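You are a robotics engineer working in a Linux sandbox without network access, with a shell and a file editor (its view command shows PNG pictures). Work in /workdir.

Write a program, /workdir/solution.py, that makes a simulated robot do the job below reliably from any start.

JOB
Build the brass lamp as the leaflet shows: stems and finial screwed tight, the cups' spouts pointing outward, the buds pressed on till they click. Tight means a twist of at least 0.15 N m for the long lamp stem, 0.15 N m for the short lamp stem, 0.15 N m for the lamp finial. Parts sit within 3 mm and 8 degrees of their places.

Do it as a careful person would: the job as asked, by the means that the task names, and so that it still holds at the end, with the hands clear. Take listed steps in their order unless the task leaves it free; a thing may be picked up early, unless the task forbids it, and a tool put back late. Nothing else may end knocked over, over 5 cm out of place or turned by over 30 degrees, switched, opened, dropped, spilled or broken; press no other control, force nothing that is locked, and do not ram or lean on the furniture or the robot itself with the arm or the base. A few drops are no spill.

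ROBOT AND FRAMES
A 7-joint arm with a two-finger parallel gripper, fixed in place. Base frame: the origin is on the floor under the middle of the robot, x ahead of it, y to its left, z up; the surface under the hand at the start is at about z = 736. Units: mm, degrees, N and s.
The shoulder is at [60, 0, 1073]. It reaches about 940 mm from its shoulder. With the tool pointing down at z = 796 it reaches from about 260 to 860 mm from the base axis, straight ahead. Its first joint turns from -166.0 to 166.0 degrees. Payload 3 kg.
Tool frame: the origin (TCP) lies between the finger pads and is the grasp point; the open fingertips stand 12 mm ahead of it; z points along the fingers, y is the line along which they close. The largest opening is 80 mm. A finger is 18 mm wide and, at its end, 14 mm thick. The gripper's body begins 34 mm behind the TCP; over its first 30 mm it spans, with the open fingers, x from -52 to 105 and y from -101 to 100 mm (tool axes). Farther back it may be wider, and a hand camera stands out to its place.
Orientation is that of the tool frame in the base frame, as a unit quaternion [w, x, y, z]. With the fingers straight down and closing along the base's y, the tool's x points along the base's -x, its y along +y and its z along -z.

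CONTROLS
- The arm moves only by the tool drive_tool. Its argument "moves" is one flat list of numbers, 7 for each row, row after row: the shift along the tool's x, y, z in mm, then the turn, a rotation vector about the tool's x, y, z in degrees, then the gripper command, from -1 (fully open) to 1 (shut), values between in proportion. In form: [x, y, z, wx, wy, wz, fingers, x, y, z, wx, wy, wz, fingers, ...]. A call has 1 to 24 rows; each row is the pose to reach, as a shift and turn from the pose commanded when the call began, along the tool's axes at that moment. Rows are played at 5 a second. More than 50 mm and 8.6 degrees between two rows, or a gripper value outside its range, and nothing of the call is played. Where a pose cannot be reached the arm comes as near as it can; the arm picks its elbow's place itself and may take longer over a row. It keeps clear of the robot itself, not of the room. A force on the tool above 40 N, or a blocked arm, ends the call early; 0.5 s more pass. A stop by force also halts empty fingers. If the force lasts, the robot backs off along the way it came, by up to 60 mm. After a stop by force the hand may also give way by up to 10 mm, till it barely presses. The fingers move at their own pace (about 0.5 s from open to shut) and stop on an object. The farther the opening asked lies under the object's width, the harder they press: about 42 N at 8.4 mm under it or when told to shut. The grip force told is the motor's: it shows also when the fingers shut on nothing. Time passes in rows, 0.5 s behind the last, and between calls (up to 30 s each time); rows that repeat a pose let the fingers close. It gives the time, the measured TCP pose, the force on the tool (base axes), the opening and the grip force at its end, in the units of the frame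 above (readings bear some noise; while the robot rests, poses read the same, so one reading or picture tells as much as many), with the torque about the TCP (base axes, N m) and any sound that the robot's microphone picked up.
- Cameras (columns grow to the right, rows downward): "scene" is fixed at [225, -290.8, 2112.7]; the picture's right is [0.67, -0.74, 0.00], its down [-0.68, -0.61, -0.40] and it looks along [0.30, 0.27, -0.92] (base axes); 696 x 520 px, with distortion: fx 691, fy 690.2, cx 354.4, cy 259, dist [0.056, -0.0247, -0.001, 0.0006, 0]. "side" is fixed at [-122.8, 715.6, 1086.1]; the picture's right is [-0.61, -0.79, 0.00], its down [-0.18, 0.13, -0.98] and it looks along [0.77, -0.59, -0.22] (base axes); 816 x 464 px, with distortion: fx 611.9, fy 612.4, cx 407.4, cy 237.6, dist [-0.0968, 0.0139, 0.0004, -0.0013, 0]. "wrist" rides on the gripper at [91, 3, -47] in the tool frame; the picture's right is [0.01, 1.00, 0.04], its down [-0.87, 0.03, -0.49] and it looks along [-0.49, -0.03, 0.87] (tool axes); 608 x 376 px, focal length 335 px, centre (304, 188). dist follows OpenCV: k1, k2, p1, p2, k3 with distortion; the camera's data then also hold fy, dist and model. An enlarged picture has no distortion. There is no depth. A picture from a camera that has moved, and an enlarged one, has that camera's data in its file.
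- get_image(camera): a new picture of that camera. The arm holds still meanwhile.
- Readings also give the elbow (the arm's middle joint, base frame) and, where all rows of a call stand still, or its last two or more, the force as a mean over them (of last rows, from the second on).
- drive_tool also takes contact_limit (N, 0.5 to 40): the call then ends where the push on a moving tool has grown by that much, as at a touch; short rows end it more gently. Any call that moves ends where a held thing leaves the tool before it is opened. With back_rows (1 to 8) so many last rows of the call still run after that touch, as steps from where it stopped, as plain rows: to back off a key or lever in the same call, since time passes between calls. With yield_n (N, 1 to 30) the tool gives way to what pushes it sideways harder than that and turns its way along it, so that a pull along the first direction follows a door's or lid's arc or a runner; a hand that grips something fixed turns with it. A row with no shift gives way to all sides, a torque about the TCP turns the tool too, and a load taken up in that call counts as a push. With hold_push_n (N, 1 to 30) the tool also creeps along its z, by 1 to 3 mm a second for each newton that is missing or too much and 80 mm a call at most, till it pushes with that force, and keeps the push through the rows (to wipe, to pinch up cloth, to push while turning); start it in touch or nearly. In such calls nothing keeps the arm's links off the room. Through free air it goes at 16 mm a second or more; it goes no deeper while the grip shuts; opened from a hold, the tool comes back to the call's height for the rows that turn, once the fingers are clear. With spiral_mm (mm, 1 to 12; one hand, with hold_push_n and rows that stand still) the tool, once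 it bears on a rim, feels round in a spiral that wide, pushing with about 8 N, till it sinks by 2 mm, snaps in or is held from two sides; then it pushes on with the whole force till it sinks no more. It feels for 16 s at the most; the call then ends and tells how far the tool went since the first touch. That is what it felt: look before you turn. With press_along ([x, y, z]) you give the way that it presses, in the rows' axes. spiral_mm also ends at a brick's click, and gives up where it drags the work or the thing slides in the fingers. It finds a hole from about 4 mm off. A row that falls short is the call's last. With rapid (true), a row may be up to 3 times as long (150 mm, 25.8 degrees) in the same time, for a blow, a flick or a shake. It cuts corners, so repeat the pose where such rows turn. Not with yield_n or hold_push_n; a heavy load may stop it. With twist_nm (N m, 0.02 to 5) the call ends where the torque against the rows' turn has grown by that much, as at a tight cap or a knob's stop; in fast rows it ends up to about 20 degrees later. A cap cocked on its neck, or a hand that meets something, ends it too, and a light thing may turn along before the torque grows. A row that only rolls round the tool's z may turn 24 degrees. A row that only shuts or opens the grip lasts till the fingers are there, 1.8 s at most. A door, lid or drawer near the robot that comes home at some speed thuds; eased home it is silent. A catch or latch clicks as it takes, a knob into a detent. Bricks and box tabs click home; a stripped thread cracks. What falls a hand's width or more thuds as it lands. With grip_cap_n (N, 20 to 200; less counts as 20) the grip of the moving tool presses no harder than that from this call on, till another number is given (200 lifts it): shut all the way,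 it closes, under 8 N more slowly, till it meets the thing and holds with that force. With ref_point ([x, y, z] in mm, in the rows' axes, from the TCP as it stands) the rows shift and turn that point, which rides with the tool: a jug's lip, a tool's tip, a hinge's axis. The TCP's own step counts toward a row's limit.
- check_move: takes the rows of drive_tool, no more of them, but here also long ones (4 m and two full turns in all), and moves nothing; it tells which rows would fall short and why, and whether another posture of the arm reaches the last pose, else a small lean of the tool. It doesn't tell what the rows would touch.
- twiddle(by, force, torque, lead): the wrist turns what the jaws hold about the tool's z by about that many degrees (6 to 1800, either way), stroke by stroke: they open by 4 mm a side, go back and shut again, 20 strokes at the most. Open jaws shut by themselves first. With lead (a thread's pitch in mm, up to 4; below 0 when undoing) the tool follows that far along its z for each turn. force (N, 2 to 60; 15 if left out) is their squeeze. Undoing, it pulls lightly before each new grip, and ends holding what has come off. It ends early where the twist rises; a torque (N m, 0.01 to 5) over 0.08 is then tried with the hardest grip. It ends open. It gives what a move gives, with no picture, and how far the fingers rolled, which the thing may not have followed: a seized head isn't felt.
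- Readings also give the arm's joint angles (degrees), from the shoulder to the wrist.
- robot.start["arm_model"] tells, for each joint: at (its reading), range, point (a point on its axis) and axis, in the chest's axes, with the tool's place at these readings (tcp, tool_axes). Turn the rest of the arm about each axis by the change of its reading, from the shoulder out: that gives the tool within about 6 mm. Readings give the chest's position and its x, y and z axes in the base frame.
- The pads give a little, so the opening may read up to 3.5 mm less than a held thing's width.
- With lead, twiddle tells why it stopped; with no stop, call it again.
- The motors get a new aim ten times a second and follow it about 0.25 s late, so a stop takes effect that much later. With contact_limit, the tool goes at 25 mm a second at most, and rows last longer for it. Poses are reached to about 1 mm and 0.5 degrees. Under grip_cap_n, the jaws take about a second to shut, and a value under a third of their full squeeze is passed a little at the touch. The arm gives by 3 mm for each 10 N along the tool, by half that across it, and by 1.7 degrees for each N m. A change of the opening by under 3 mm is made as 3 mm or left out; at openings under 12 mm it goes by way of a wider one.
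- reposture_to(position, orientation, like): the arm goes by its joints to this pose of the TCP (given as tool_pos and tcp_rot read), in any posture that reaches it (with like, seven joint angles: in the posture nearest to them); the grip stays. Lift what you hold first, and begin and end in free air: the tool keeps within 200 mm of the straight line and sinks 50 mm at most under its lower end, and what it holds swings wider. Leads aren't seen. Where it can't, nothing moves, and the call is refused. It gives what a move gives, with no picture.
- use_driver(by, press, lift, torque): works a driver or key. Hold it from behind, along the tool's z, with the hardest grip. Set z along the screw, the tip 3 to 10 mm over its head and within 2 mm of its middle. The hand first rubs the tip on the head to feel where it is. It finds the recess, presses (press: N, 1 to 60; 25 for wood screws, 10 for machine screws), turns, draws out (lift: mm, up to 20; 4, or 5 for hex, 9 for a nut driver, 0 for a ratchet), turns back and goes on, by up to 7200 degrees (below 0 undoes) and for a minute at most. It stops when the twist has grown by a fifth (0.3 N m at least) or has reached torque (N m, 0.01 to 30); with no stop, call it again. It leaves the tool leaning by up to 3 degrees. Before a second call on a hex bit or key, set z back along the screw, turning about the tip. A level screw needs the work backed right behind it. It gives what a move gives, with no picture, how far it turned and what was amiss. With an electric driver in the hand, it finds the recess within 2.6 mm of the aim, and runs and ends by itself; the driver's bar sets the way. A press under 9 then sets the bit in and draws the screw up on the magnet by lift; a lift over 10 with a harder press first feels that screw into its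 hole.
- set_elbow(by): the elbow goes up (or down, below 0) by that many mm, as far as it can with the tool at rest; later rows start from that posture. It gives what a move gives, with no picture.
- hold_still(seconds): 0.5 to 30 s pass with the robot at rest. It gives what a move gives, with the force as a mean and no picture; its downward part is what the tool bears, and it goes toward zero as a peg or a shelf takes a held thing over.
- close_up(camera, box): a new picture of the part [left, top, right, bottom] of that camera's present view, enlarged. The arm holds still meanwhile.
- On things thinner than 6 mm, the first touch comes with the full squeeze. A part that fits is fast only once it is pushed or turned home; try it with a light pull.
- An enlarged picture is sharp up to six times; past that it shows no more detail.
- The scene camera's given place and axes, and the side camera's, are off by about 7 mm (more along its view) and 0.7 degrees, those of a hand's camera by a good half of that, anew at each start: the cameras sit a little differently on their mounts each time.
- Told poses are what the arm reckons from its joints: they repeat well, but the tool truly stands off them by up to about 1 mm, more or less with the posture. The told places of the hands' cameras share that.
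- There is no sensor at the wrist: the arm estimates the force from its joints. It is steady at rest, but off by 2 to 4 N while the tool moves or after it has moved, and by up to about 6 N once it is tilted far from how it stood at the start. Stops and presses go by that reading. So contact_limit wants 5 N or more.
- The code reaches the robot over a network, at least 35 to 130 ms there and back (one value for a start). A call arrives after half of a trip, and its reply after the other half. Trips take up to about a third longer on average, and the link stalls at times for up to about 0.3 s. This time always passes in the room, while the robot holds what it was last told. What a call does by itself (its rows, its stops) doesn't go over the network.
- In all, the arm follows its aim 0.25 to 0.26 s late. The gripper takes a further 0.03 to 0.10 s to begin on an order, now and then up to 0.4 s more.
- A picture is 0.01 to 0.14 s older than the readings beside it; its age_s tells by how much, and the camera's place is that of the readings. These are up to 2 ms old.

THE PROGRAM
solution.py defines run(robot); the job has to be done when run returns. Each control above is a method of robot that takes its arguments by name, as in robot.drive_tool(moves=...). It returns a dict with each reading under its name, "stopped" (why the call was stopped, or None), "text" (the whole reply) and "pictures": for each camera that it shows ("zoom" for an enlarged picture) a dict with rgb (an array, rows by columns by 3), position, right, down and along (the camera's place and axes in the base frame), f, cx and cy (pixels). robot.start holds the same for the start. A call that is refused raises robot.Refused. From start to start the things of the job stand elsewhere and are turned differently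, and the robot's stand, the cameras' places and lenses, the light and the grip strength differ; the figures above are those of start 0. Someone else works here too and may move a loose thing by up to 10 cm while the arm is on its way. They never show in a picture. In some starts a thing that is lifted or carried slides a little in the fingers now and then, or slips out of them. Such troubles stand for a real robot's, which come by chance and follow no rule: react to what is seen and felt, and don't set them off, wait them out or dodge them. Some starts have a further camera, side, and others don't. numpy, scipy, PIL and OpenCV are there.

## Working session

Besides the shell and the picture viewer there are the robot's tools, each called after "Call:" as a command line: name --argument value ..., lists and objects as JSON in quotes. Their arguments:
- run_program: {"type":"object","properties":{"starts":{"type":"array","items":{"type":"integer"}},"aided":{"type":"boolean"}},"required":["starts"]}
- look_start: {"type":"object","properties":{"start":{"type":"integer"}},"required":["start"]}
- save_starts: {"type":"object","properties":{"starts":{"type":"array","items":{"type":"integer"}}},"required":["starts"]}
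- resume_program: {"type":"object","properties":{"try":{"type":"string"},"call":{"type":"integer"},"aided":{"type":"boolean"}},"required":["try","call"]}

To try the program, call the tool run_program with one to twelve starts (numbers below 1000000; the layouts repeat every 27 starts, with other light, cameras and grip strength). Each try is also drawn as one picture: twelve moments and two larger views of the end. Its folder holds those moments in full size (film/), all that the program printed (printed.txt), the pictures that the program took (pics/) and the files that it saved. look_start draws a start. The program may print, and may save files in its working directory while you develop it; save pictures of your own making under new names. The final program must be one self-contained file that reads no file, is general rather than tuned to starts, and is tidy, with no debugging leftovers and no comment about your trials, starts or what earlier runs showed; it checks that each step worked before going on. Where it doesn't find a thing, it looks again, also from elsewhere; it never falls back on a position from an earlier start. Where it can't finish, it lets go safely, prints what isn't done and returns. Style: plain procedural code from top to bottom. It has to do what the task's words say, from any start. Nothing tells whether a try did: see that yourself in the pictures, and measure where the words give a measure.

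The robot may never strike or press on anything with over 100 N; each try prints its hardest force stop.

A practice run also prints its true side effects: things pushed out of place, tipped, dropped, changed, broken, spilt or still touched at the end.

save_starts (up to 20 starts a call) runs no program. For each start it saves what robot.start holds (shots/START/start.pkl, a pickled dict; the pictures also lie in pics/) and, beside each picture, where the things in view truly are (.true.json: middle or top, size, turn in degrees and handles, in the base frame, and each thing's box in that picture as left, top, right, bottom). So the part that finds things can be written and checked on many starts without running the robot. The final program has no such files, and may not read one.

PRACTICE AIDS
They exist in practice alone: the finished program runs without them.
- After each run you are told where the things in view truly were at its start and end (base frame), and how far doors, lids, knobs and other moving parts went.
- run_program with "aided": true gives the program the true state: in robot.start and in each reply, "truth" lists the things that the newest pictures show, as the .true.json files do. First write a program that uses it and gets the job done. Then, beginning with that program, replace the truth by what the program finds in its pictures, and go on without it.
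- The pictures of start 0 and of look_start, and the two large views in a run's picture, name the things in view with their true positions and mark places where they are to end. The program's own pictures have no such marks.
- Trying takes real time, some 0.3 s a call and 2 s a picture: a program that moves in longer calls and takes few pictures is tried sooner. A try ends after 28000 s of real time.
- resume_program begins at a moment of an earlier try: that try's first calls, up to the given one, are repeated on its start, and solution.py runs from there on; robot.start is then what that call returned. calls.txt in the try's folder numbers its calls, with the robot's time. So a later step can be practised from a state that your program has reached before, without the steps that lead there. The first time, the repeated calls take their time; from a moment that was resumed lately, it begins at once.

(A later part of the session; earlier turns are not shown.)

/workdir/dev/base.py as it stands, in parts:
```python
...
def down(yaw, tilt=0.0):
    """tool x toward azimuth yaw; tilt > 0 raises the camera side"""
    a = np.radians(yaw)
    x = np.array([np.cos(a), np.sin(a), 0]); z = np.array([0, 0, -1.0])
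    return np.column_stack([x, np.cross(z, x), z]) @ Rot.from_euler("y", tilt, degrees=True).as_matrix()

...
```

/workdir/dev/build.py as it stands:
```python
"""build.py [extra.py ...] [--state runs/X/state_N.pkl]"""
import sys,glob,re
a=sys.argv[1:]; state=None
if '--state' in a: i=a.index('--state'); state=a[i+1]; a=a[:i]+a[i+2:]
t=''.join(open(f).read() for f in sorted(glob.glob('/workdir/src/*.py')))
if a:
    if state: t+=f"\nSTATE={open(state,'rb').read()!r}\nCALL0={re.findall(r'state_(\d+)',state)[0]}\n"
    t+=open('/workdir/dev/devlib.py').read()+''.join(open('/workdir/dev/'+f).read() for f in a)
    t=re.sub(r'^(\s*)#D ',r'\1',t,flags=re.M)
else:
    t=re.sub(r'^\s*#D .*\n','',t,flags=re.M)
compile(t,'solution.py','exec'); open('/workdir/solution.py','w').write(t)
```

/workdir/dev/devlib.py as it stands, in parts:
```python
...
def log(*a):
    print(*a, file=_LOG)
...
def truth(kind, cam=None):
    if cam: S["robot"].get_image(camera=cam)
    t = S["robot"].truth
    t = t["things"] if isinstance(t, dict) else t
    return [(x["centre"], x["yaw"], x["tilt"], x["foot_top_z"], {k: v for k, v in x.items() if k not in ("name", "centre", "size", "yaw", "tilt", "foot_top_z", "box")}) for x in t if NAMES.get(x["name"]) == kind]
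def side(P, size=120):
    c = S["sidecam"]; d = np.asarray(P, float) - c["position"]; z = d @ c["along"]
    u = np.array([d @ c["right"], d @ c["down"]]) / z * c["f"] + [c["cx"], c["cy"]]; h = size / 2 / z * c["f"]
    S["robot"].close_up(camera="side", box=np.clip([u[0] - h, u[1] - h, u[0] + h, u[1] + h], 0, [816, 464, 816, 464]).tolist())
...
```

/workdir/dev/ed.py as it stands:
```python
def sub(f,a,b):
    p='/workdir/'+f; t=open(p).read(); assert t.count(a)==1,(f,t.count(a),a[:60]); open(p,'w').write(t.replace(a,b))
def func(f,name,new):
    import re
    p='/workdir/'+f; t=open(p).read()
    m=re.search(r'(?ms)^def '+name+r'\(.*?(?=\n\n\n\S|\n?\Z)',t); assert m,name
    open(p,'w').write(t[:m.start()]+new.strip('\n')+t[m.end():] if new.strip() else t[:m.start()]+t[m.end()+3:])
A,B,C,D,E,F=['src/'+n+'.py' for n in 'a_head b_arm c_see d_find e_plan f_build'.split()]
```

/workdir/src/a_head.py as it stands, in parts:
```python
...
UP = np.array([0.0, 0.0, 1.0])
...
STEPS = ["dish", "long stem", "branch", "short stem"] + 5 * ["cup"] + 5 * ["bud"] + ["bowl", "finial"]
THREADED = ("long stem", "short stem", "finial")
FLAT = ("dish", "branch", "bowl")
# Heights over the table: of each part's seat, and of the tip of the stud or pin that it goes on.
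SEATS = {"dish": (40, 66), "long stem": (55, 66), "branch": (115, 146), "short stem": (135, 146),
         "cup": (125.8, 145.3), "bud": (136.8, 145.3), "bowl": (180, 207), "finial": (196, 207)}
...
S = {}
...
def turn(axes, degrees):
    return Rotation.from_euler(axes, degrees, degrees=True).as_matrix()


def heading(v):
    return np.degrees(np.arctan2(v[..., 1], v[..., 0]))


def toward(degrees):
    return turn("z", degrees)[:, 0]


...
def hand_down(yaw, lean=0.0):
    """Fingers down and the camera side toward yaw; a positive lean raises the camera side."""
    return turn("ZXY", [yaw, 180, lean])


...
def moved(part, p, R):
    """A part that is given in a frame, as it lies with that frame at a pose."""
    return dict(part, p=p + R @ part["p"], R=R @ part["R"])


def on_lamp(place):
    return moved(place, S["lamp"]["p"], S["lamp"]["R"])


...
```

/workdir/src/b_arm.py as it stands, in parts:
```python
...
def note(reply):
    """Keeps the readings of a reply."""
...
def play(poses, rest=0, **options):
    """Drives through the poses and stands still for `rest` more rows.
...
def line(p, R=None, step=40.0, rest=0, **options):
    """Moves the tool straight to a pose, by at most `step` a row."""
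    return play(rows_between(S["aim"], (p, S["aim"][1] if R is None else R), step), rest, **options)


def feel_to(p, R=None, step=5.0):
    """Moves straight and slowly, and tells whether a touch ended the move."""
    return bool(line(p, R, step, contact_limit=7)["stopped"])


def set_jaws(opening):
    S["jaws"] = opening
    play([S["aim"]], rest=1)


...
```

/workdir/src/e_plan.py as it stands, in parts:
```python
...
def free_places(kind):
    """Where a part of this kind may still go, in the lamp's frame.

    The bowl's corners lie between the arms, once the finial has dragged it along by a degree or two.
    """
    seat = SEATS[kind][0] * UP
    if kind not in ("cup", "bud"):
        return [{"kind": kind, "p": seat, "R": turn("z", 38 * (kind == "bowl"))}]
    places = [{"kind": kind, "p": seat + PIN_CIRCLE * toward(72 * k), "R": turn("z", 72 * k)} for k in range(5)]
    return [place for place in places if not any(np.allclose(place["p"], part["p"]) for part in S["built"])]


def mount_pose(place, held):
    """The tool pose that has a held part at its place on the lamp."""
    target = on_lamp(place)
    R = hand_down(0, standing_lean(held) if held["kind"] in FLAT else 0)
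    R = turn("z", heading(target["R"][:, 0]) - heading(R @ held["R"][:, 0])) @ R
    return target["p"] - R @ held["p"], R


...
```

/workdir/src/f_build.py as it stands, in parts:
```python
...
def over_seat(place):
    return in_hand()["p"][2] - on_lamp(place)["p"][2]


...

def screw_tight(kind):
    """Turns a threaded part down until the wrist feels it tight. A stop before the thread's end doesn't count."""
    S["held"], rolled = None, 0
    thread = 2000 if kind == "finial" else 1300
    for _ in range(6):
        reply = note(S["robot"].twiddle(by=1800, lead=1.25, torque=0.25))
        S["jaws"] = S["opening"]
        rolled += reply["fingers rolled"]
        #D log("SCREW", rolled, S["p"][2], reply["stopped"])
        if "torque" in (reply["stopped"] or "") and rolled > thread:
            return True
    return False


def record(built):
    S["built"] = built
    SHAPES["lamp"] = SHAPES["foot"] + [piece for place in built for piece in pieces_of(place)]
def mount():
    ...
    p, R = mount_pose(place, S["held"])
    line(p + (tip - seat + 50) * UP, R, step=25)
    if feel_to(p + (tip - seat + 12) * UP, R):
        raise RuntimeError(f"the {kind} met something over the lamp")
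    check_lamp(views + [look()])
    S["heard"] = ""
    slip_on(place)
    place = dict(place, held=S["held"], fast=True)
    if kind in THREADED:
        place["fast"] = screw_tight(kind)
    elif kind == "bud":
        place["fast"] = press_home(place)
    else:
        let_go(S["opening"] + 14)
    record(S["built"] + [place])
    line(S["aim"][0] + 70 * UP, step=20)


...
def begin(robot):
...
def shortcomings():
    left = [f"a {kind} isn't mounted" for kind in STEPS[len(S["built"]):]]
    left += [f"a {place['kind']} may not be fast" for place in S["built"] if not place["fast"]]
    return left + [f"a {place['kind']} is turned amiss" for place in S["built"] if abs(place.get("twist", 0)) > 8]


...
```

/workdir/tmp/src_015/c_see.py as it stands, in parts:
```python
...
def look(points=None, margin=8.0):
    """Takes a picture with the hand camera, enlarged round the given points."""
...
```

```bash
cd /workdir && cat > dev/x7.py <<'E'

def run(robot):
    begin(robot)
    top = S["lamp"]["p"] + np.array([[0,0,180],[0,0,250]])
    def shot():
        look(top, 25)
        if S["sidecam"]: side(S["lamp"]["p"] + 220*UP, 100)
    shot()
    for k in range(4):
        r = note(S["robot"].twiddle(by=95, lead=1.25, torque=0.25)); log(r["text"][:300])
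        shot()
E
python3 dev/build.py x7.py --state runs/020_start121/state_648.pkl; grep -n "^66[6-9]" runs/020_start121/calls.txt | cut -c1-200
```

```text
666:666 1176.2 s drive_tool
667:667 1177.9 s drive_tool
668:668 1199.6 s twiddle
669:669 1201.7 s twiddle
```

Call:
resume_program --try "020_start121" --call 667

```text
start 121: the program ran to its end; ended at 1244 s after 14 calls; force stops 0; side effects: none; picture: runs/021_start121/film.png
truly, at the start (base frame, mm): lamp foot middle [564.0, 390.0, 772.0], turned 132.0 degrees; round drip dish middle [783.0, 311.0, 755.0], turned 127.0 degrees; five-armed lamp branch middle [360.0, 705.0, 762.0], turned -176.0 degrees; five-lipped oil bowl middle [917.0, 195.0, 755.0], turned 139.0 degrees; spouted oil cup middle [494.0, 109.0, 746.0], turned 115.0 degrees; spouted oil cup middle [740.0, -49.0, 746.0], turned -48.0 degrees; spouted oil cup middle [687.0, 67.0, 754.0], turned 30.0 degrees; spouted oil cup middle [688.0, 205.0, 754.0], turned 130.0 degrees; spouted oil cup middle [566.0, 16.0, 746.0], turned -63.0 degrees; long lamp stem middle [374.0, 419.0, 754.0], turned 154.0 degrees; short lamp stem middle [468.0, 532.0, 783.0], turned 14.0 degrees; lamp finial middle [685.0, 453.0, 753.0], turned 64.0 degrees; lamp bud middle [705.0, 291.0, 758.0], turned 127.0 degrees; lamp bud middle [618.0, 235.0, 755.0], turned 13.0 degrees; lamp bud middle [582.0, 292.0, 746.0], turned -52.0 degrees; lamp bud middle [796.0, 172.0, 758.0], turned 127.0 degrees
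truly, at the end (base frame, mm): lamp foot middle [564.0, 389.0, 772.0], turned 131.0 degrees; round drip dish middle [564.0, 390.0, 787.0], turned 89.0 degrees; five-armed lamp branch middle [558.0, 388.0, 869.0], turned 103.0 degrees; five-lipped oil bowl middle [565.0, 389.0, 927.0], turned -38.0 degrees; spouted oil cup middle [637.0, 360.0, 872.0], turned -22.0 degrees; spouted oil cup middle [490.0, 372.0, 872.0], turned -166.0 degrees; spouted oil cup middle [615.0, 449.0, 872.0], turned 49.0 degrees; spouted oil cup middle [559.0, 312.0, 872.0], turned -94.0 degrees; spouted oil cup middle [525.0, 456.0, 872.0], turned 120.0 degrees; long lamp stem middle [564.0, 389.0, 840.0], turned -148.0 degrees; short lamp stem middle [564.0, 389.0, 910.0], turned -60.0 degrees; lamp finial middle [564.0, 389.0, 969.0], turned -84.0 degrees; lamp bud middle [495.0, 373.0, 887.0], turned 16.0 degrees; lamp bud middle [631.0, 362.0, 887.0], turned -137.0 degrees; lamp bud middle [527.0, 451.0, 887.0], turned 112.0 degrees; lamp bud middle [559.0, 318.0, 887.0], turned -159.0 degrees
```

```bash
cd /workdir && cut -c1-330 runs/021_start121/log.txt | grep "#"; ls runs/021_start121/pics; python3 - <<'E'
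import cv2,glob,numpy as np
F=[f for f in sorted(glob.glob('/workdir/runs/021_start121/pics/*.png')) if 'zoom' in f]
I=[cv2.resize(cv2.imread(f),(300,260)) for f in F]
cv2.imwrite('/workdir/tmp/m.png',np.vstack([np.hstack(I[0::2]),np.hstack(I[1::2])]))
E
```

```text
  #649 close_up camera=wrist box=[126,181,442,376] -> 
  #650 close_up camera=side box=[373,111,426,164] -> 
  #651 twiddle by=95 lead=1.25 torque=0.25 -> t=1185.2 p=[566.5,390.0,972.4] F=[-0.6,-0.8,0.8] mF=[-0.69,-0.95,0.51] T=[0.16,-0.09,0.09] op=40.9 gf=0.1 q=[39,21,-1,104,1,54,92] fingers rolled=95.0 strokes=2
  #652 close_up camera=wrist box=[122,175,447,376] -> 
  #653 close_up camera=side box=[373,111,426,164] -> 
  #654 twiddle by=95 lead=1.25 torque=0.25 -> t=1206.6 p=[564.6,389.5,972.1] F=[0.2,-0.8,0.8] mF=[0.16,-0.76,0.87] T=[0.07,0.04,0.15] op=40.9 gf=0.1 q=[35,21,2,104,-1,54,68] fingers rolled=95.0 strokes=2
  #655 close_up camera=wrist box=[130,178,450,376] -> 
  #656 close_up camera=side box=[373,111,426,164] -> 
  #657 twiddle by=95 lead=1.25 torque=0.25 -> t=1228.3 p=[564.1,389.8,972.1] F=[0.4,-0.5,0.3] mF=[0.4,-0.54,0.3] T=[0.26,0.09,0.23] op=40.9 gf=0.2 q=[31,21,6,104,-2,54,44] fingers rolled=95.0 strokes=3
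  #658 close_up camera=wrist box=[130,181,446,376] -> 
  #659 close_up camera=side box=[373,111,426,164] -> 
  #660 twiddle by=95 lead=1.25 torque=0.25 -> t=1243.4 p=[564.1,389.8,971.9] F=[-0.6,-0.4,-0.2] mF=[-0.68,-0.31,-0.18] T=[-0.01,0.0,0.1] op=40.9 gf=0.0 q=[35,20,2,105,0,53,77] fingers rolled=95.0 strokes=2
  #661 close_up camera=wrist box=[131,180,449,376] -> 
  #662 close_up camera=side box=[373,111,426,164] -> 
723_zoom.json
723_zoom.png
724_zoom.json
724_zoom.png
726_zoom.json
726_zoom.png
727_zoom.json
727_zoom.png
730_zoom.json
730_zoom.png
731_zoom.json
731_zoom.png
733_zoom.json
733_zoom.png
734_zoom.json
734_zoom.png
736_zoom.json
736_zoom.png
737_zoom.json
737_zoom.png
```

View /workdir/tmp/m.png

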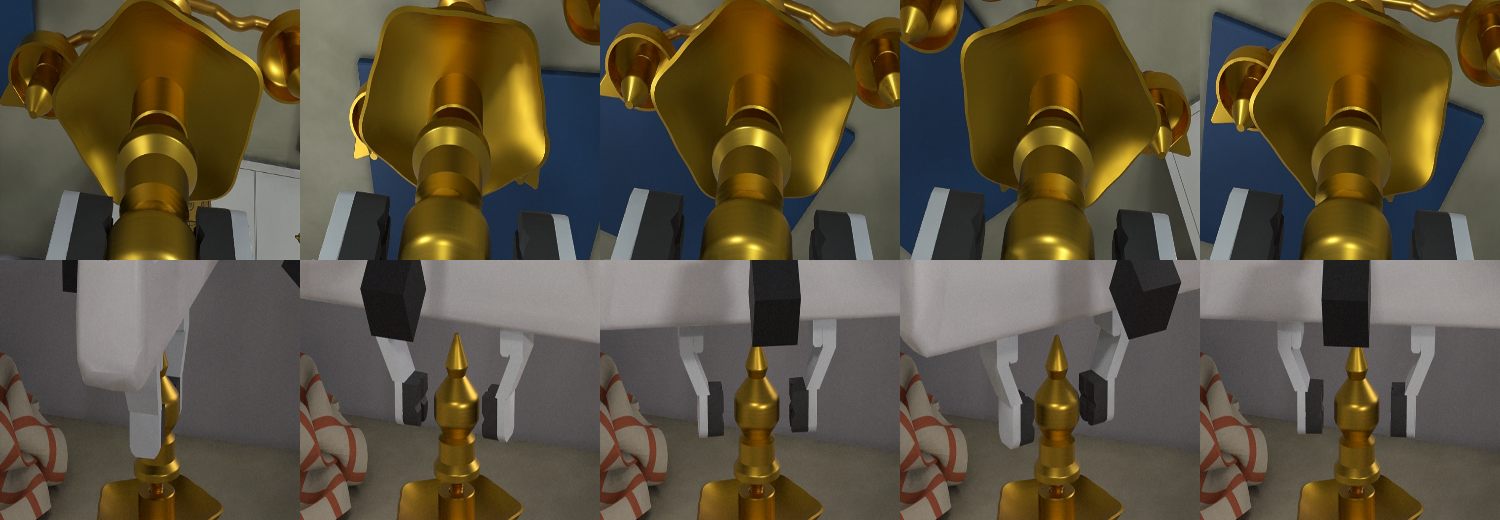

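```bash
cd /workdir && cat > dev/x7.py <<'E'

def pulled():
    z = S["p"][2]; p0 = S["p"].copy()
    S["aim"] = (S["p"], S["R"])
    r = line(p0 + 2*UP, step=2); r = line(np.append(p0[:2], z + 4), step=2, rest=1)
    rise = S["p"][2] - z
    log("   PULL", f"rise {rise:.1f}", r["ft_force"])
    return rise < 2
def run(robot):
    begin(robot)
    rng = np.random.default_rng(1)
    S["lamp"]["p"] = np.array([565.3, 389.94, 740.15]); S["jaws"] = 0
    place = {"kind": "finial", "p": 196 * UP, "R": np.eye(3)}
    axis = on_lamp(place)["p"]
    p0 = np.array([565.3, 389.8, 969.8]); R0 = hand_down(heading(S["R"][:, 0]) + 40)
    def rolled(angle, rise=0, **o):
        p, R = S["aim"]; n = int(abs(angle) / 8) + 1
        return play([(p + rise * UP * min(1, k / 2), R @ turn("z", angle * k / n)) for k in range(1, n + 1)], **o)
    log("RESULT first", pulled())
    for trial in range(14):
        line(np.append(S["p"][:2], p0[2] + 12), step=3, contact_limit=12)
        if S["p"][2] < p0[2] + 8: log("STUCK"); rolled(-60, 2); continue
        off = np.append(rng.uniform(-0.9, 0.9, 2), 0); tilt = [0, 1.5, 3, 4.5][trial % 4]; d = rng.uniform(0, 360)
        T = Rotation.from_rotvec(tilt * toward(d), degrees=True).as_matrix(); base = p0 - 27 * UP
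        p, R = base + off + T @ (p0 - base), T @ R0
        line(p + 12 * UP, R); line(p + 7 * UP, R); r = feel_to(p - 12 * UP, R, step=2)
        h = S["p"][2] - p[2]; story = [f"{h:.1f}"]
        for stage in ("touch", "push", "roll"):
            if stage != "touch":
                feel_to(p - 12 * UP, R, step=2)
                if stage == "push": play([S["aim"]], rest=6, hold_push_n=8)
                else: rolled(60, hold_push_n=8)
                story.append(f"{S['p'][2] - p[2]:.1f}")
            if pulled(): story.append("caught at " + stage); break
        log("RESULT", off, tilt, story)
        if "caught" in story[-1]: rolled(-130, 0)
E
python3 dev/build.py x7.py --state runs/020_start121/state_648.pkl
```

```text
(no output)
```

Call:
resume_program --try "020_start121" --call 667

```text
start 121: the program crashed; ended at 1307 s after 76 calls; force stops 0; side effects: lamp finial is still touched; picture: runs/022_start121/film.png
truly, at the start (base frame, mm): lamp foot middle [564.0, 390.0, 772.0], turned 132.0 degrees; round drip dish middle [783.0, 311.0, 755.0], turned 127.0 degrees; five-armed lamp branch middle [360.0, 705.0, 762.0], turned -176.0 degrees; five-lipped oil bowl middle [917.0, 195.0, 755.0], turned 139.0 degrees; spouted oil cup middle [494.0, 109.0, 746.0], turned 115.0 degrees; spouted oil cup middle [740.0, -49.0, 746.0], turned -48.0 degrees; spouted oil cup middle [687.0, 67.0, 754.0], turned 30.0 degrees; spouted oil cup middle [688.0, 205.0, 754.0], turned 130.0 degrees; spouted oil cup middle [566.0, 16.0, 746.0], turned -63.0 degrees; long lamp stem middle [374.0, 419.0, 754.0], turned 154.0 degrees; short lamp stem middle [468.0, 532.0, 783.0], turned 14.0 degrees; lamp finial middle [685.0, 453.0, 753.0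], turned 64.0 degrees; lamp bud middle [705.0, 291.0, 758.0], turned 127.0 degrees; lamp bud middle [618.0, 235.0, 755.0], turned 13.0 degrees; lamp bud middle [582.0, 292.0, 746.0], turned -52.0 degrees; lamp bud middle [796.0, 172.0, 758.0], turned 127.0 degrees
truly, at the end (base frame, mm): lamp foot middle [564.0, 389.0, 772.0], turned 131.0 degrees; round drip dish middle [565.0, 390.0, 787.0], turned 89.0 degrees; five-armed lamp branch middle [558.0, 388.0, 869.0], turned 103.0 degrees; five-lipped oil bowl middle [565.0, 389.0, 927.0], turned -38.0 degrees; spouted oil cup middle [636.0, 360.0, 872.0], turned -22.0 degrees; spouted oil cup middle [490.0, 372.0, 872.0], turned -166.0 degrees; spouted oil cup middle [615.0, 448.0, 872.0], turned 49.0 degrees; spouted oil cup middle [559.0, 312.0, 872.0], turned -94.0 degrees; spouted oil cup middle [525.0, 456.0, 872.0], turned 120.0 degrees; long lamp stem middle [564.0, 389.0, 840.0], turned -148.0 degrees; short lamp stem middle [564.0, 389.0, 910.0], turned -59.0 degrees; lamp finial middle [563.0, 391.0, 984.0], turned -179.0 degrees; lamp bud middle [495.0, 373.0, 887.0], turned 16.0 degrees; lamp bud middle [631.0, 362.0, 887.0], turned -137.0 degrees; lamp bud middle [527.0, 451.0, 887.0], turned 113.0 degrees; lamp bud middle [559.0, 318.0, 887.0], turned -159.0 degrees
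Traceback (most recent call last):
  File "solution.py", line 1892, in run
    line(p + 12 * UP, R); line(p + 7 * UP, R); r = feel_to(p - 12 * UP, R, step=2)
    ~~~~^^^^^^^^^^^^^^^^
  File "solution.py", line 420, in line
    return play(rows_between(S["aim"], (p, S["aim"][1] if R is None else R), step), rest, **options)
  File "solution.py", line 407, in play
    raise RuntimeError("the arm fell short of a pose")
RuntimeError: the arm fell short of a pose
```

```bash
cd /workdir && grep "RESULT\|STUCK\|PULL" runs/022_start121/log.txt | cut -c1-200; head -40 runs/022_start121/log.txt | cut -c1-230
```

```text
   PULL rise 6.6 [0.6, 0.6, -1.7]
RESULT first False
   PULL rise 4.5 [0.1, -0.8, -2.3]
   PULL rise 1.2 [0.6, 0.2, -2.1]
RESULT [0.02 0.81 0.  ] 0 ['2.7', '2.2', 'caught at push']
   PULL rise 4.3 [0.8, -0.6, -2.5]
   PULL rise 1.3 [0.8, -0.8, -1.3]
RESULT [ 0.81 -0.34  0.  ] 1.5 ['2.8', '2.6', 'caught at push']
   PULL rise 5.9 [0.9, -0.8, -1.3]
   PULL rise 3.2 [0.3, -0.2, -2.3]
   PULL rise 0.0 [-3.7, -2.4, -0.9]
RESULT [ 0.59 -0.16  0.  ] 3 ['0.4', '2.5', '-0.2', 'caught at roll']
   PULL rise 4.5 [0.7, -0.3, -2.1]
   PULL rise 0.2 [-0.8, -2.0, -0.6]
RESULT [-0.85  0.46  0.  ] 4.5 ['-0.0', '2.5', 'caught at push']
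   PULL rise 3.7 [-0.4, 0.2, -2.3]
   PULL rise 0.0 [-0.4, -1.3, 0.5]
RESULT [-0.31  0.52  0.  ] 0 ['2.8', '-0.1', 'caught at push']
   PULL rise 3.9 [0.5, 0.2, -2.3]
   PULL rise 0.1 [-3.1, 0.6, -0.2]
RESULT [-0.08 -0.66  0.  ] 1.5 ['0.2', '-0.1', 'caught at push']
STUCK
  #649 drive_tool n=2 to=[-0.0,0.0,-2.0,0.0,0.0,0.0,1.0] -> t=1179.0 p=[565.4,389.7,974.2] F=[0.3,0.1,-1.8] T=[0.07,0.12,0.15] op=25.7 gf=41.6 q=[27,21,10,104,-4,54,1]
  #650 drive_tool n=3 to=[-0.0,0.0,-2.0,0.0,0.0,0.0,1.0] -> t=1180.2 p=[565.4,389.9,976.6] F=[0.6,0.6,-1.7] T=[-0.07,0.26,0.09] op=25.7 gf=41.8 q=[27,21,10,104,-4,54,1]
   PULL rise 6.6 [0.6, 0.6, -1.7]
RESULT first False
  #651 drive_tool contact_limit=12 n=3 to=[-0.6,-0.4,-7.8,0.0,0.0,0.0,1.0] -> t=1181.4 p=[565.7,389.8,984.3] F=[0.2,0.3,-2.6] T=[0.07,0.12,0.18] op=25.7 gf=42.1 q=[27,20,10,104,-4,55,1]
  #652 drive_tool n=6 to=[-0.3,0.7,0.9,0.0,0.2,-40.0,1.0] -> t=1183.3 p=[566.0,390.4,983.2] F=[-0.6,-1.1,-1.2] T=[0.19,0.07,0.15] op=25.7 gf=42.5 q=[23,21,16,103,-7,56,-36]
  #653 drive_tool n=1 to=[-0.0,-0.0,5.0,0.0,-0.0,-0.0,1.0] -> t=1184.1 p=[566.3,390.6,978.4] F=[-1.3,-1.2,0.4] T=[0.18,0.0,0.22] op=25.7 gf=42.0 q=[23,21,16,103,-7,55,-36]
  #654 drive_tool contact_limit=7 n=10 to=[0.0,0.4,19.6,-0.0,-0.1,-0.1,1.0] -> stopped=stopped in row 6: TOUCH the tool got t=1185.9 p=[566.2,390.6,972.5] F=[-1.0,-1.2,1.1] T=[0.18,0.07,0.17] op=25.7 gf=42.5 q=[23,22,16,104,-7,55,
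  #655 drive_tool n=2 to=[0.0,-0.0,-2.0,0.0,0.0,0.0,1.0] -> t=1186.9 p=[566.1,390.4,974.2] F=[-0.2,-1.3,-1.5] T=[0.18,0.05,0.16] op=25.7 gf=42.0 q=[23,22,16,104,-7,55,-36]
  #656 drive_tool n=3 to=[0.0,-0.0,-2.0,0.0,0.0,0.0,1.0] -> t=1188.1 p=[566.1,390.3,977.0] F=[0.1,-0.8,-2.3] T=[0.08,-0.07,-0.04] op=25.7 gf=41.8 q=[23,21,16,103,-7,55,-36]
   PULL rise 4.5 [0.1, -0.8, -2.3]
  #657 drive_tool contact_limit=7 n=10 to=[0.0,0.9,18.7,-0.0,-0.5,-0.3,1.0] -> stopped=stopped in row 5: TOUCH the tool got t=1189.6 p=[565.3,390.4,972.3] F=[0.3,-0.1,0.2] T=[0.11,0.1,0.14] op=25.7 gf=41.4 q=[22,22,16,104,-7,54,-3
  #658 drive_tool hold_push_n=8 n=7 to=[0.0,0.0,0.0,0.0,0.0,0.0,1.0] -> t=1191.6 p=[565.0,390.4,972.0] F=[-1.3,-1.1,5.9] mF=[-1.11,-1.04,5.51] T=[0.02,0.19,0.12] op=25.7 gf=41.4 q=[22,22,16,104,-7,54,-36]
  #659 drive_tool n=2 to=[-0.0,-0.0,-2.0,0.0,0.0,0.0,1.0] -> t=1192.5 p=[564.8,390.3,971.8] F=[-0.2,-0.2,2.1] T=[0.05,0.15,0.12] op=25.7 gf=41.7 q=[22,22,16,104,-7,54,-36]
  #660 drive_tool n=3 to=[-0.0,-0.0,-2.0,0.0,0.0,0.0,1.0] -> t=1193.7 p=[565.4,390.8,973.2] F=[0.6,0.2,-2.1] T=[0.0,0.08,0.0] op=25.7 gf=42.1 q=[22,21,16,104,-7,54,-36]
   PULL rise 1.2 [0.6, 0.2, -2.1]
RESULT [0.02 0.81 0.  ] 0 ['2.7', '2.2', 'caught at push']
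  #661 drive_tool n=17 to=[0.0,0.0,0.0,-0.0,-0.0,-130.0,1.0] -> t=1197.7 p=[565.5,390.1,972.2] F=[0.4,0.7,-1.7] T=[0.15,0.15,0.15] op=25.7 gf=42.1 q=[5,25,36,104,-18,56,-159]
  #662 drive_tool contact_limit=12 n=2 to=[0.3,0.5,-5.8,0.0,0.0,0.0,1.0] -> t=1198.7 p=[565.1,390.7,977.8] F=[0.5,-0.5,-2.6] T=[0.38,0.15,0.18] op=25.7 gf=42.5 q=[5,25,36,103,-17,56,-159]
  #663 drive_tool n=18 to=[0.9,1.2,-4.0,-1.7,0.4,129.8,1.0] -> t=1202.8 p=[566.9,390.2,981.4] F=[1.2,-0.9,-2.4] T=[0.28,0.19,0.21] op=25.7 gf=42.1 q=[21,22,17,102,-8,57,-36]
  #664 drive_tool n=1 to=[-0.1,0.1,4.9,0.1,-0.0,0.1,1.0] -> t=1203.6 p=[567.6,390.1,977.3] F=[1.5,-0.8,-1.5] T=[0.07,0.2,0.28] op=25.7 gf=42.2 q=[21,22,17,102,-8,57,-36]
  #665 drive_tool contact_limit=7 n=10 to=[-0.4,0.2,19.2,0.1,-0.0,0.1,1.0] -> stopped=stopped in row 6: TOUCH the tool got t=1205.3 p=[566.5,389.9,972.6] F=[0.4,-0.8,0.9] T=[0.19,0.28,0.26] op=25.7 gf=41.8 q=[21,23,17,102,-8,56,-3
  #666 drive_tool n=2 to=[0.0,0.0,-2.0,0.0,0.0,0.0,1.0] -> t=1206.2 p=[566.7,389.9,974.5] F=[0.8,-1.0,-1.7] T=[0.19,0.08,0.09] op=25.7 gf=41.5 q=[21,22,17,102,-8,57,-36]
  #667 drive_tool n=3 to=[0.0,0.0,-2.0,0.0,0.0,0.0,1.0] -> t=1207.4 p=[566.7,389.9,976.9] F=[0.8,-0.6,-2.5] T=[0.08,0.07,0.02] op=25.7 gf=41.8 q=[21,22,17,102,-8,57,-36]
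   PULL rise 4.3 [0.8, -0.6, -2.5]
  #668 drive_tool contact_limit=7 n=10 to=[-0.6,-0.1,18.8,0.2,0.1,0.3,1.0] -> stopped=stopped in row 5: TOUCH the tool got t=1209.0 p=[566.6,390.2,972.5] F=[0.4,-0.5,1.2] T=[0.11,0.1,0.17] op=25.7 gf=42.5 q=[22,22,17,103,-9,56,-35
  #669 drive_tool hold_push_n=8 n=7 to=[0.0,0.0,0.0,0.0,0.0,0.0,1.0] -> t=1211.0 p=[566.6,390.3,972.4] F=[-2.6,-0.8,6.8] mF=[-2.37,-0.71,6.08] T=[0.1,0.21,0.17] op=25.7 gf=42.0 q=[22,23,17,103,-9,56,-35]
  #670 drive_tool n=2 to=[0.1,0.0,-2.0,0.0,0.0,0.0,1.0] -> t=1212.0 p=[566.6,390.3,972.3] F=[-1.7,-0.1,3.3] T=[0.12,0.16,0.16] op=25.7 gf=42.2 q=[22,23,17,103,-9,56,-35]
  #671 drive_tool n=3 to=[0.1,0.0,-2.0,0.0,0.0,0.0,1.0] -> t=1213.1 p=[567.2,389.6,973.7] F=[0.8,-0.8,-1.3] T=[0.2,0.05,0.03] op=25.7 gf=41.4 q=[22,22,17,103,-9,56,-35]
   PULL rise 1.3 [0.8, -0.8, -1.3]
RESULT [ 0.81 -0.34  0.  ] 1.5 ['2.8', '2.6', 'caught at push']
  #672 drive_tool n=17 to=[0.0,0.0,0.0,0.0,-0.0,-130.0,1.0] -> t=1217.1 p=[566.7,389.8,973.9] F=[1.5,-0.4,-2.3] T=[0.14,0.24,0.18] op=25.7 gf=41.8 q=[4,26,37,102,-19,58,-158]
  #673 drive_tool contact_limit=12 n=2 to=[-0.3,0.6,-5.4,0.0,0.0,0.0,1.0] -> t=1218.1 p=[567.4,389.0,979.3] F=[-0.1,-0.3,-3.8] T=[0.05,0.04,0.12] op=25.7 gf=41.8 q=[4,26,37,102,-19,59,-159]
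  #674 drive_tool n=18 to=[-0.6,-2.0,-0.9,-0.4,2.4,129.9,1.0] -> t=1222.2 p=[565.8,390.5,980.2] F=[0.2,-1.5,-2.1] T=[0.13,0.12,0.22] op=25.7 gf=41.7 q=[22,22,18,103,-11,57,-34]
  #675 drive_tool n=1 to=[-0.3,0.3,4.4,0.0,0.1,0.0,1.0] -> t=1223.0 p=[565.7,390.5,975.8] F=[0.4,-1.8,-0.8] T=[0.26,0.02,0.27] op=25.7 gf=41.7 q=[22,22,18,103,-11,56,-34]
  #676 drive_tool contact_limit=7 n=10 to=[-1.0,0.6,18.6,0.0,-0.0,0.1,1.0] -> stopped=stopped in row 5: TOUCH the tool got t=1224.6 p=[564.7,390.0,970.2] F=[-1.5,-2.8,-1.8] T=[0.19,0.17,0.17] op=25.7 gf=41.9 q=[22,22,18,103,-11,56
  #677 drive_tool n=2 to=[0.1,-0.0,-2.0,0.0,0.0,0.0,1.0] -> t=1225.5 p=[565.9,390.4,973.9] F=[-0.2,-1.9,-1.9] T=[0.41,-0.02,0.2] op=25.7 gf=41.7 q=[22,22,18,103,-11,56,-34]
  #678 drive_tool n=3 to=[0.1,-0.0,-2.0,0.0,0.0,0.0,1.0] -> t=1226.8 p=[565.7,390.6,976.1] F=[0.9,-0.8,-1.3] T=[0.12,0.08,0.08] op=25.7 gf=41.8 q=[22,22,18,103,-11,56,-33]
   PULL rise 5.9 [0.9, -0.8, -1.3]
  #679 drive_tool contact_limit=7 n=9 to=[-1.9,-0.2,16.4,0.2,-0.0,0.3,1.0] -> stopped=stopped in row 5: TOUCH the tool got t=1228.3 p=[565.5,390.6,972.3] F=[-0.6,-1.4,1.1] T=[0.18,0.24,0.16] op=25.7 gf=42.0 q=[22,22,18,103,-11,56,
```

```bash
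cd /workdir/dev && cat > e6.py <<'E'
from ed import *
func(F,"slip_on",'''
def withstands_pull():
    """Whether a light pull leaves the held part where it is."""
    height = S["p"][2]
    line(S["p"] + 2.5 * UP)
    return feel_to(S["p"] + 15 * UP, step=1.5) and S["p"][2] < height + 4


def slip_on(place):
    """Lowers the held part over its stud or pin, feeling for the hole if it stays high, and starts its thread."""
    kind = place["kind"]
    seat, tip = SEATS[kind]
    p, R = mount_pose(place, S["held"])
    if not feel_to(p + (tip - seat + 3) * UP, R, step=4):
        feel_to(p - 5 * UP, R, step=2)
    #D log("SLIP ON", kind, f"{over_seat(place):.1f}", S["R"].T @ (S["p"] - p))
    for width, limit in ((3, 3), (5, max(3, LEAD * THREADS.get(kind, 0) + 1.5))):
        if limit < over_seat(place) < tip - seat + 4:
            play([S["aim"]], rest=4, hold_push_n=9, spiral_mm=width, press_along=(-S["R"][2]).tolist())
            #D log("SPIRAL", kind, f"{over_seat(place):.1f}", S["R"].T @ (S["p"] - p))
    if kind in THREADS:
        turned = mount_pose(dict(place, R=turn("z", -60) @ place["R"]), S["held"])
        line(S["p"] + turned[0] - p, turned[1], hold_push_n=8)
    if over_seat(place) > 3 and not (kind in (*THREADS, "bud") and withstands_pull()):
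        raise RuntimeError(f"the {kind} didn't go on")
''')
func(F,"screw_tight",'''
def screw_tight(kind):
    """Turns a threaded part down until the wrist feels it tight. A stop before the thread's end doesn't count."""
    play([S["aim"]], rest=5, hold_push_n=3)
    S["held"], rolled = None, 0
    for _ in range(6):
        reply = note(S["robot"].twiddle(by=1800, lead=LEAD, torque=0.25))
        S["jaws"], why = S["opening"], reply["stopped"] or ""
        rolled += reply["fingers rolled"]
        #D log("SCREW", rolled, S["p"][2], reply["stopped"])
        if S["opening"] < 8:
            raise RuntimeError(f"the {kind} came off its stud")
        if "torque" in why and rolled > 360 * THREADS[kind] - 220:
            return True
    return False
''')
sub(F,"if kind in THREADED:\n        place","if kind in THREADS:\n        place")
sub(A,'THREADED = ("long stem", "short stem", "finial")\n','# How many turns each thread takes, and how far a turn draws a part down.\nTHREADS = {"long stem": 4, "short stem": 4, "finial": 6}\nLEAD = 1.25\n# By how many degrees the finial drags the bowl along as it comes tight.\nBOWL_DRAG = 5\n')
sub(E,"dragged it along by a degree or two.","dragged it along.")
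sub(E,'38 * (kind == "bowl")','(36 + BOWL_DRAG) * (kind == "bowl")')
sub(F,'''    return left + [f"a {place['kind']} is turned amiss" for place in S["built"] if abs(place.get("twist", 0)) > 8]''',
'''    return left + [f"a {place['kind']} is turned amiss" for place in S["built"]
                   if abs(place.get("twist", 0) + BOWL_DRAG * (place["kind"] == "bowl")) > 8]''')
E
python3 e6.py; grep -n THREADED ../src/*; cat > x7.py <<'E'

def yaws():
    S["robot"].get_image(camera="side")
    return [(truth(k) or [[0, None]])[0][1] for k in ("foot", "dish", "long stem", "branch", "short stem", "bowl", "finial")]
def probe(sign, n):
    for k in range(n):
        r = line(S["aim"][0], S["aim"][1] @ turn("z", sign * 1.0))
        log("PROBE", sign, f"hand {heading(S['R'][:,0]):.1f} Tz {r['wrist_torque'][2]}", yaws() if S["jaws"] == 0 else "")
def run(robot):
    begin(robot)
    S["lamp"]["p"] = np.array([565.3, 389.94, 740.15]); S["jaws"] = 0
    place = {"kind": "finial", "p": 196 * UP, "R": np.eye(3)}
    part = dict(on_lamp(place)); part["p"] = np.append(S["p"][:2], part["p"][2] + 7.3)
    S["held"] = moved(part, -S["R"].T @ S["p"], S["R"].T)
    line(S["p"] + 12 * UP, step=3)
    slip_on(place)
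    log("YAWS", yaws(), truth("finial"))
    log("RESULT", screw_tight("finial"))
    log("YAWS", yaws(), truth("finial"))
    line(S["aim"][0], S["aim"][1] @ turn("z", 7))
    probe(1, 6); set_jaws(0); probe(1, 12); set_jaws(40)
    line(S["aim"][0], S["aim"][1] @ turn("z", -7))
    probe(-1, 6); set_jaws(0); probe(-1, 25); set_jaws(40)
E
cd ..; python3 dev/build.py x7.py --state runs/020_start121/state_648.pkl
```

```text
(no output)
```

Call:
resume_program --try "020_start121" --call 667 --aided true

```text
start 121: the program ran to its end; ended at 1411 s after 105 calls; force stops 0; side effects: none; picture: runs/023_start121/film.png
truly, at the start (base frame, mm): lamp foot middle [564.0, 390.0, 772.0], turned 132.0 degrees; round drip dish middle [783.0, 311.0, 755.0], turned 127.0 degrees; five-armed lamp branch middle [360.0, 705.0, 762.0], turned -176.0 degrees; five-lipped oil bowl middle [917.0, 195.0, 755.0], turned 139.0 degrees; spouted oil cup middle [494.0, 109.0, 746.0], turned 115.0 degrees; spouted oil cup middle [740.0, -49.0, 746.0], turned -48.0 degrees; spouted oil cup middle [687.0, 67.0, 754.0], turned 30.0 degrees; spouted oil cup middle [688.0, 205.0, 754.0], turned 130.0 degrees; spouted oil cup middle [566.0, 16.0, 746.0], turned -63.0 degrees; long lamp stem middle [374.0, 419.0, 754.0], turned 154.0 degrees; short lamp stem middle [468.0, 532.0, 783.0], turned 14.0 degrees; lamp finial middle [685.0, 453.0, 753.0], turned 64.0 degrees; lamp bud middle [705.0, 291.0, 758.0], turned 127.0 degrees; lamp bud middle [618.0, 235.0, 755.0], turned 13.0 degrees; lamp bud middle [582.0, 292.0, 746.0], turned -52.0 degrees; lamp bud middle [796.0, 172.0, 758.0], turned 127.0 degrees
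truly, at the end (base frame, mm): lamp foot middle [564.0, 389.0, 772.0], turned 131.0 degrees; round drip dish middle [565.0, 390.0, 787.0], turned 90.0 degrees; five-armed lamp branch middle [558.0, 388.0, 869.0], turned 101.0 degrees; five-lipped oil bowl middle [565.0, 389.0, 927.0], turned -48.0 degrees; spouted oil cup middle [635.0, 357.0, 872.0], turned -25.0 degrees; spouted oil cup middle [489.0, 375.0, 872.0], turned -169.0 degrees; spouted oil cup middle [618.0, 446.0, 872.0], turned 47.0 degrees; spouted oil cup middle [556.0, 313.0, 872.0], turned -97.0 degrees; spouted oil cup middle [528.0, 458.0, 872.0], turned 118.0 degrees; long lamp stem middle [564.0, 389.0, 840.0], turned -151.0 degrees; short lamp stem middle [564.0, 389.0, 910.0], turned -71.0 degrees; lamp finial middle [564.0, 389.0, 963.0], turned -77.0 degrees; lamp bud middle [494.0, 376.0, 887.0], turned 13.0 degrees; lamp bud middle [630.0, 359.0, 887.0], turned -140.0 degrees; lamp bud middle [530.0, 453.0, 887.0], turned 110.0 degrees; lamp bud middle [556.0, 318.0, 887.0], turned -162.0 degrees
```

```bash
cd /workdir && head -24 runs/023_start121/log.txt | sed 's/press_along=[^ ]*//' | cut -c1-300; grep "PROBE" runs/023_start121/log.txt | cut -c1-200; 
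```

```text
  #649 drive_tool n=5 to=[-0.0,0.0,-12.0,0.0,0.0,0.0,1.0] -> t=1179.6 p=[565.7,389.6,984.0] F=[1.0,-0.4,-3.1] T=[0.05,0.12,0.19] op=25.7 gf=41.6 q=[27,20,10,104,-4,55,1]
  #650 drive_tool contact_limit=7 n=2 to=[-0.3,-0.0,6.0,0.1,0.1,-0.0,1.0] -> t=1180.6 p=[565.9,389.7,978.4] F=[1.7,-1.0,-0.2] T=[0.13,0.24,0.13] op=25.7 gf=41.8 q=[27,21,10,104,-4,55,1]
  #651 drive_tool contact_limit=7 n=10 to=[0.0,0.2,19.6,-0.0,-0.1,-0.0,1.0] -> stopped=stopped in row 7: TOUCH the tool got t=1182.5 p=[564.7,389.7,969.8] F=[-1.0,-1.2,-0.3] T=[0.15,0.12,0.23] op=25.7 gf=42.7 q=[27,21,10,104,-5,54,1]
SLIP ON finial 7.1 [ 0.72  0.14 -7.1 ]
  #652 drive_tool hold_push_n=9 spiral_mm=3  n=5 to=[0.0,0.0,0.0,0.0,0.0,0.0,1.0] -> t=1199.8 p=[564.6,389.6,969.6] F=[-0.9,0.0,8.2] mF=[0.04,0.11,5.87] T=[0.06,0.1,0.24] op=25.7 gf=42.3 q=[27,21,11,104,-5,54,1] the tool went since the first touch=[-0.1,-0.1,-0.1]
SPIRAL finial 6.9 [ 0.87  0.15 -6.89]
  #653 drive_tool hold_push_n=8 n=9 to=[0.0,-0.1,0.0,-0.2,-0.3,60.5,1.0] -> t=1202.1 p=[564.6,389.3,969.4] F=[1.8,-0.7,6.4] T=[0.05,0.36,0.17] op=25.7 gf=41.7 q=[34,21,3,105,-1,53,59]
  #654 drive_tool n=1 to=[0.0,0.0,-2.5,0.0,0.0,0.0,1.0] -> t=1202.9 p=[564.6,389.3,969.4] F=[3.3,0.6,1.1] T=[0.11,0.27,0.17] op=25.7 gf=42.2 q=[34,21,3,105,-1,53,59]
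  #655 drive_tool contact_limit=7 n=9 to=[0.0,0.0,-13.4,0.0,0.0,0.0,1.0] -> stopped=stopped in row 5: TOUCH the tool got t=1204.4 p=[564.6,389.2,969.5] F=[4.6,1.6,-2.4] T=[0.13,0.21,0.18] op=25.7 gf=42.0 q=[34,21,3,105,-1,53,59]
  #656 get_image camera=side -> 
YAWS [131.0, 89.0, -148.0, 103.0, -60.0, -38.0, -126.0] [([564.0, 389.0, 970.0], -126.0, 0, [942.0, 997.0], {})]
  #657 drive_tool hold_push_n=3 n=6 to=[0.0,0.0,0.0,0.0,0.0,0.0,1.0] -> t=1206.3 p=[564.6,389.2,969.4] F=[3.7,0.8,1.2] mF=[3.52,0.73,1.57] T=[0.1,0.26,0.18] op=25.7 gf=42.2 q=[34,21,3,105,-1,53,59]
  #658 twiddle by=1800 lead=1.25 torque=0.25 -> t=1266.4 p=[564.7,389.3,966.6] F=[-0.3,-1.0,0.5] mF=[-0.46,-0.75,0.56] T=[0.28,-0.01,0.07] op=40.9 gf=0.1 q=[36,21,0,105,0,52,99] fingers rolled=940.0 strokes=6
SCREW 940.0 966.6 None
  #659 twiddle by=1800 lead=1.25 torque=0.25 -> t=1329.0 p=[564.0,389.9,964.5] F=[0.9,-0.3,0.6] mF=[0.89,-0.24,0.65] T=[0.17,0.01,0.08] op=40.9 gf=0.0 q=[36,21,1,105,0,52,100] fingers rolled=900.0 strokes=6
SCREW 1840.0 964.5 None
  #660 twiddle by=1800 lead=1.25 torque=0.25 -> stopped=the twist at the wrist rose to the torque asked for t=1364.0 p=[564.2,388.9,963.8] F=[0.0,-1.3,-0.4] mF=[0.0,-1.29,-0.44] T=[0.19,0.05,-0.03] op=40.9 gf=0.0 q=[19,22,20,105,-10,53,-30] fingers rolled=261.0 strokes=4
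SCREW 2101.0 963.8 the twist at the wrist rose to the torque asked for
RESULT True
  #661 get_image camera=side -> 
YAWS [131.0, 90.0, -151.0, 101.0, -71.0, -49.0, -91.0] [([564.0, 389.0, 963.0], -91.0, 0, [935.0, 990.0], {})]
  #662 drive_tool n=1 to=[0.0,0.0,0.0,0.0,0.0,7.0,-0.0] -> t=1364.8 p=[564.1,389.0,963.7] F=[-0.7,-1.0,-1.0] T=[0.14,-0.03,0.07] op=40.9 gf=0.1 q=[19,22,19,105,-9,53,-24]
  #663 drive_tool n=1 to=[0.0,0.0,0.0,-0.0,-0.0,1.0,-0.0] -> t=1365.6 p=[564.2,388.9,963.7] F=[-1.0,-0.2,-1.0] T=[0.08,0.04,0.12] op=40.9 gf=0.0 q=[20,22,19,105,-9,53,-23]
PROBE 1 hand -113.3 Tz 0.12 
PROBE 1 hand -113.3 Tz 0.12 
PROBE 1 hand -114.1 Tz 0.16 
PROBE 1 hand -115.2 Tz 0.12 
PROBE 1 hand -116.2 Tz 0.06 
PROBE 1 hand -117.2 Tz 0.06 
PROBE 1 hand -118.2 Tz 0.22 
PROBE 1 hand -118.7 Tz 0.41 [131.0, 90.0, -151.0, 100.0, -71.0, -49.0, -91.0]
PROBE 1 hand -119.5 Tz 0.38 [131.0, 90.0, -151.0, 100.0, -71.0, -50.0, -92.0]
PROBE 1 hand -120.7 Tz 0.42 [131.0, 90.0, -151.0, 100.0, -72.0, -50.0, -93.0]
PROBE 1 hand -121.5 Tz 0.51 [131.0, 90.0, -152.0, 100.0, -72.0, -51.0, -94.0]
PROBE 1 hand -122.8 Tz 0.51 [131.0, 90.0, -152.0, 100.0, -73.0, -51.0, -95.0]
PROBE 1 hand -123.4 Tz 0.66 [131.0, 90.0, -152.0, 99.0, -73.0, -52.0, -96.0]
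PROBE 1 hand -124.6 Tz 0.36 [131.0, 90.0, -152.0, 99.0, -74.0, -53.0, -97.0]
PROBE 1 hand -125.8 Tz 0.47 [131.0, 90.0, -153.0, 98.0, -75.0, -54.0, -98.0]
PROBE 1 hand -126.4 Tz 0.48 [131.0, 90.0, -153.0, 98.0, -75.0, -54.0, -99.0]
PROBE 1 hand -127.5 Tz 0.48 [131.0, 90.0, -153.0, 98.0, -76.0, -55.0, -100.0]
PROBE 1 hand -128.7 Tz 0.39 [131.0, 90.0, -153.0, 97.0, -76.0, -55.0, -100.0]
PROBE 1 hand -129.8 Tz 0.48 [131.0, 90.0, -153.0, 97.0, -76.0, -56.0, -101.0]
PROBE -1 hand -122.2 Tz 0.1 
PROBE -1 hand -121.2 Tz 0.11 
PROBE -1 hand -120.3 Tz 0.03 
PROBE -1 hand -119.2 Tz 0.06 
PROBE -1 hand -118.2 Tz 0.09 
PROBE -1 hand -117.2 Tz 0.07 
PROBE -1 hand -116.7 Tz -0.13 [131.0, 90.0, -153.0, 97.0, -76.0, -55.0, -100.0]
PROBE -1 hand -115.9 Tz -0.12 [131.0, 90.0, -153.0, 97.0, -76.0, -55.0, -100.0]
PROBE -1 hand -114.7 Tz -0.2 [131.0, 90.0, -153.0, 98.0, -76.0, -55.0, -100.0]
PROBE -1 hand -113.9 Tz -0.21 [131.0, 90.0, -153.0, 98.0, -75.0, -54.0, -99.0]
PROBE -1 hand -112.6 Tz -0.13 [131.0, 90.0, -153.0, 98.0, -75.0, -54.0, -98.0]
PROBE -1 hand -111.9 Tz -0.11 [131.0, 90.0, -153.0, 99.0, -75.0, -53.0, -97.0]
PROBE -1 hand -110.7 Tz -0.26 [131.0, 90.0, -152.0, 99.0, -74.0, -53.0, -96.0]
PROBE -1 hand -110.0 Tz -0.27 [131.0, 90.0, -152.0, 99.0, -74.0, -52.0, -95.0]
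PROBE -1 hand -109.0 Tz -0.2 [131.0, 90.0, -152.0, 99.0, -73.0, -52.0, -94.0]
PROBE -1 hand -107.6 Tz -0.09 [131.0, 90.0, -152.0, 99.0, -73.0, -52.0, -93.0]
PROBE -1 hand -106.8 Tz -0.07 [131.0, 90.0, -152.0, 100.0, -73.0, -51.0, -92.0]
PROBE -1 hand -105.6 Tz -0.2 [131.0, 90.0, -152.0, 100.0, -73.0, -51.0, -91.0]
PROBE -1 hand -104.7 Tz 0.03 [131.0, 90.0, -152.0, 100.0, -72.0, -50.0, -90.0]
PROBE -1 hand -103.8 Tz -0.03 [131.0, 90.0, -152.0, 100.0, -72.0, -50.0, -89.0]
PROBE -1 hand -102.3 Tz -0.08 [131.0, 90.0, -152.0, 100.0, -72.0, -50.0, -87.0]
PROBE -1 hand -101.4 Tz -0.15 [131.0, 90.0, -151.0, 100.0, -72.0, -50.0, -87.0]
PROBE -1 hand -100.6 Tz -0.1 [131.0, 90.0, -151.0, 100.0, -71.0, -49.0, -86.0]
PROBE -1 hand -99.7 Tz -0.12 [131.0, 90.0, -151.0, 101.0, -71.0, -49.0, -85.0]
PROBE -1 hand -98.6 Tz 0.08 [131.0, 90.0, -151.0, 101.0, -71.0, -49.0, -84.0]
PROBE -1 hand -97.5 Tz -0.01 [131.0, 90.0, -151.0, 101.0, -71.0, -49.0, -83.0]
PROBE -1 hand -96.5 Tz -0.06 [131.0, 90.0, -151.0, 101.0, -71.0, -49.0, -82.0]
PROBE -1 hand -95.4 Tz 0.0 [131.0, 90.0, -151.0, 101.0, -71.0, -48.0, -81.0]
PROBE -1 hand -94.5 Tz -0.04 [131.0, 90.0, -151.0, 101.0, -71.0, -48.0, -80.0]
PROBE -1 hand -93.5 Tz 0.07 [131.0, 90.0, -151.0, 101.0, -71.0, -48.0, -79.0]
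PROBE -1 hand -92.3 Tz 0.19 [131.0, 90.0, -151.0, 101.0, -71.0, -48.0, -77.0]
```

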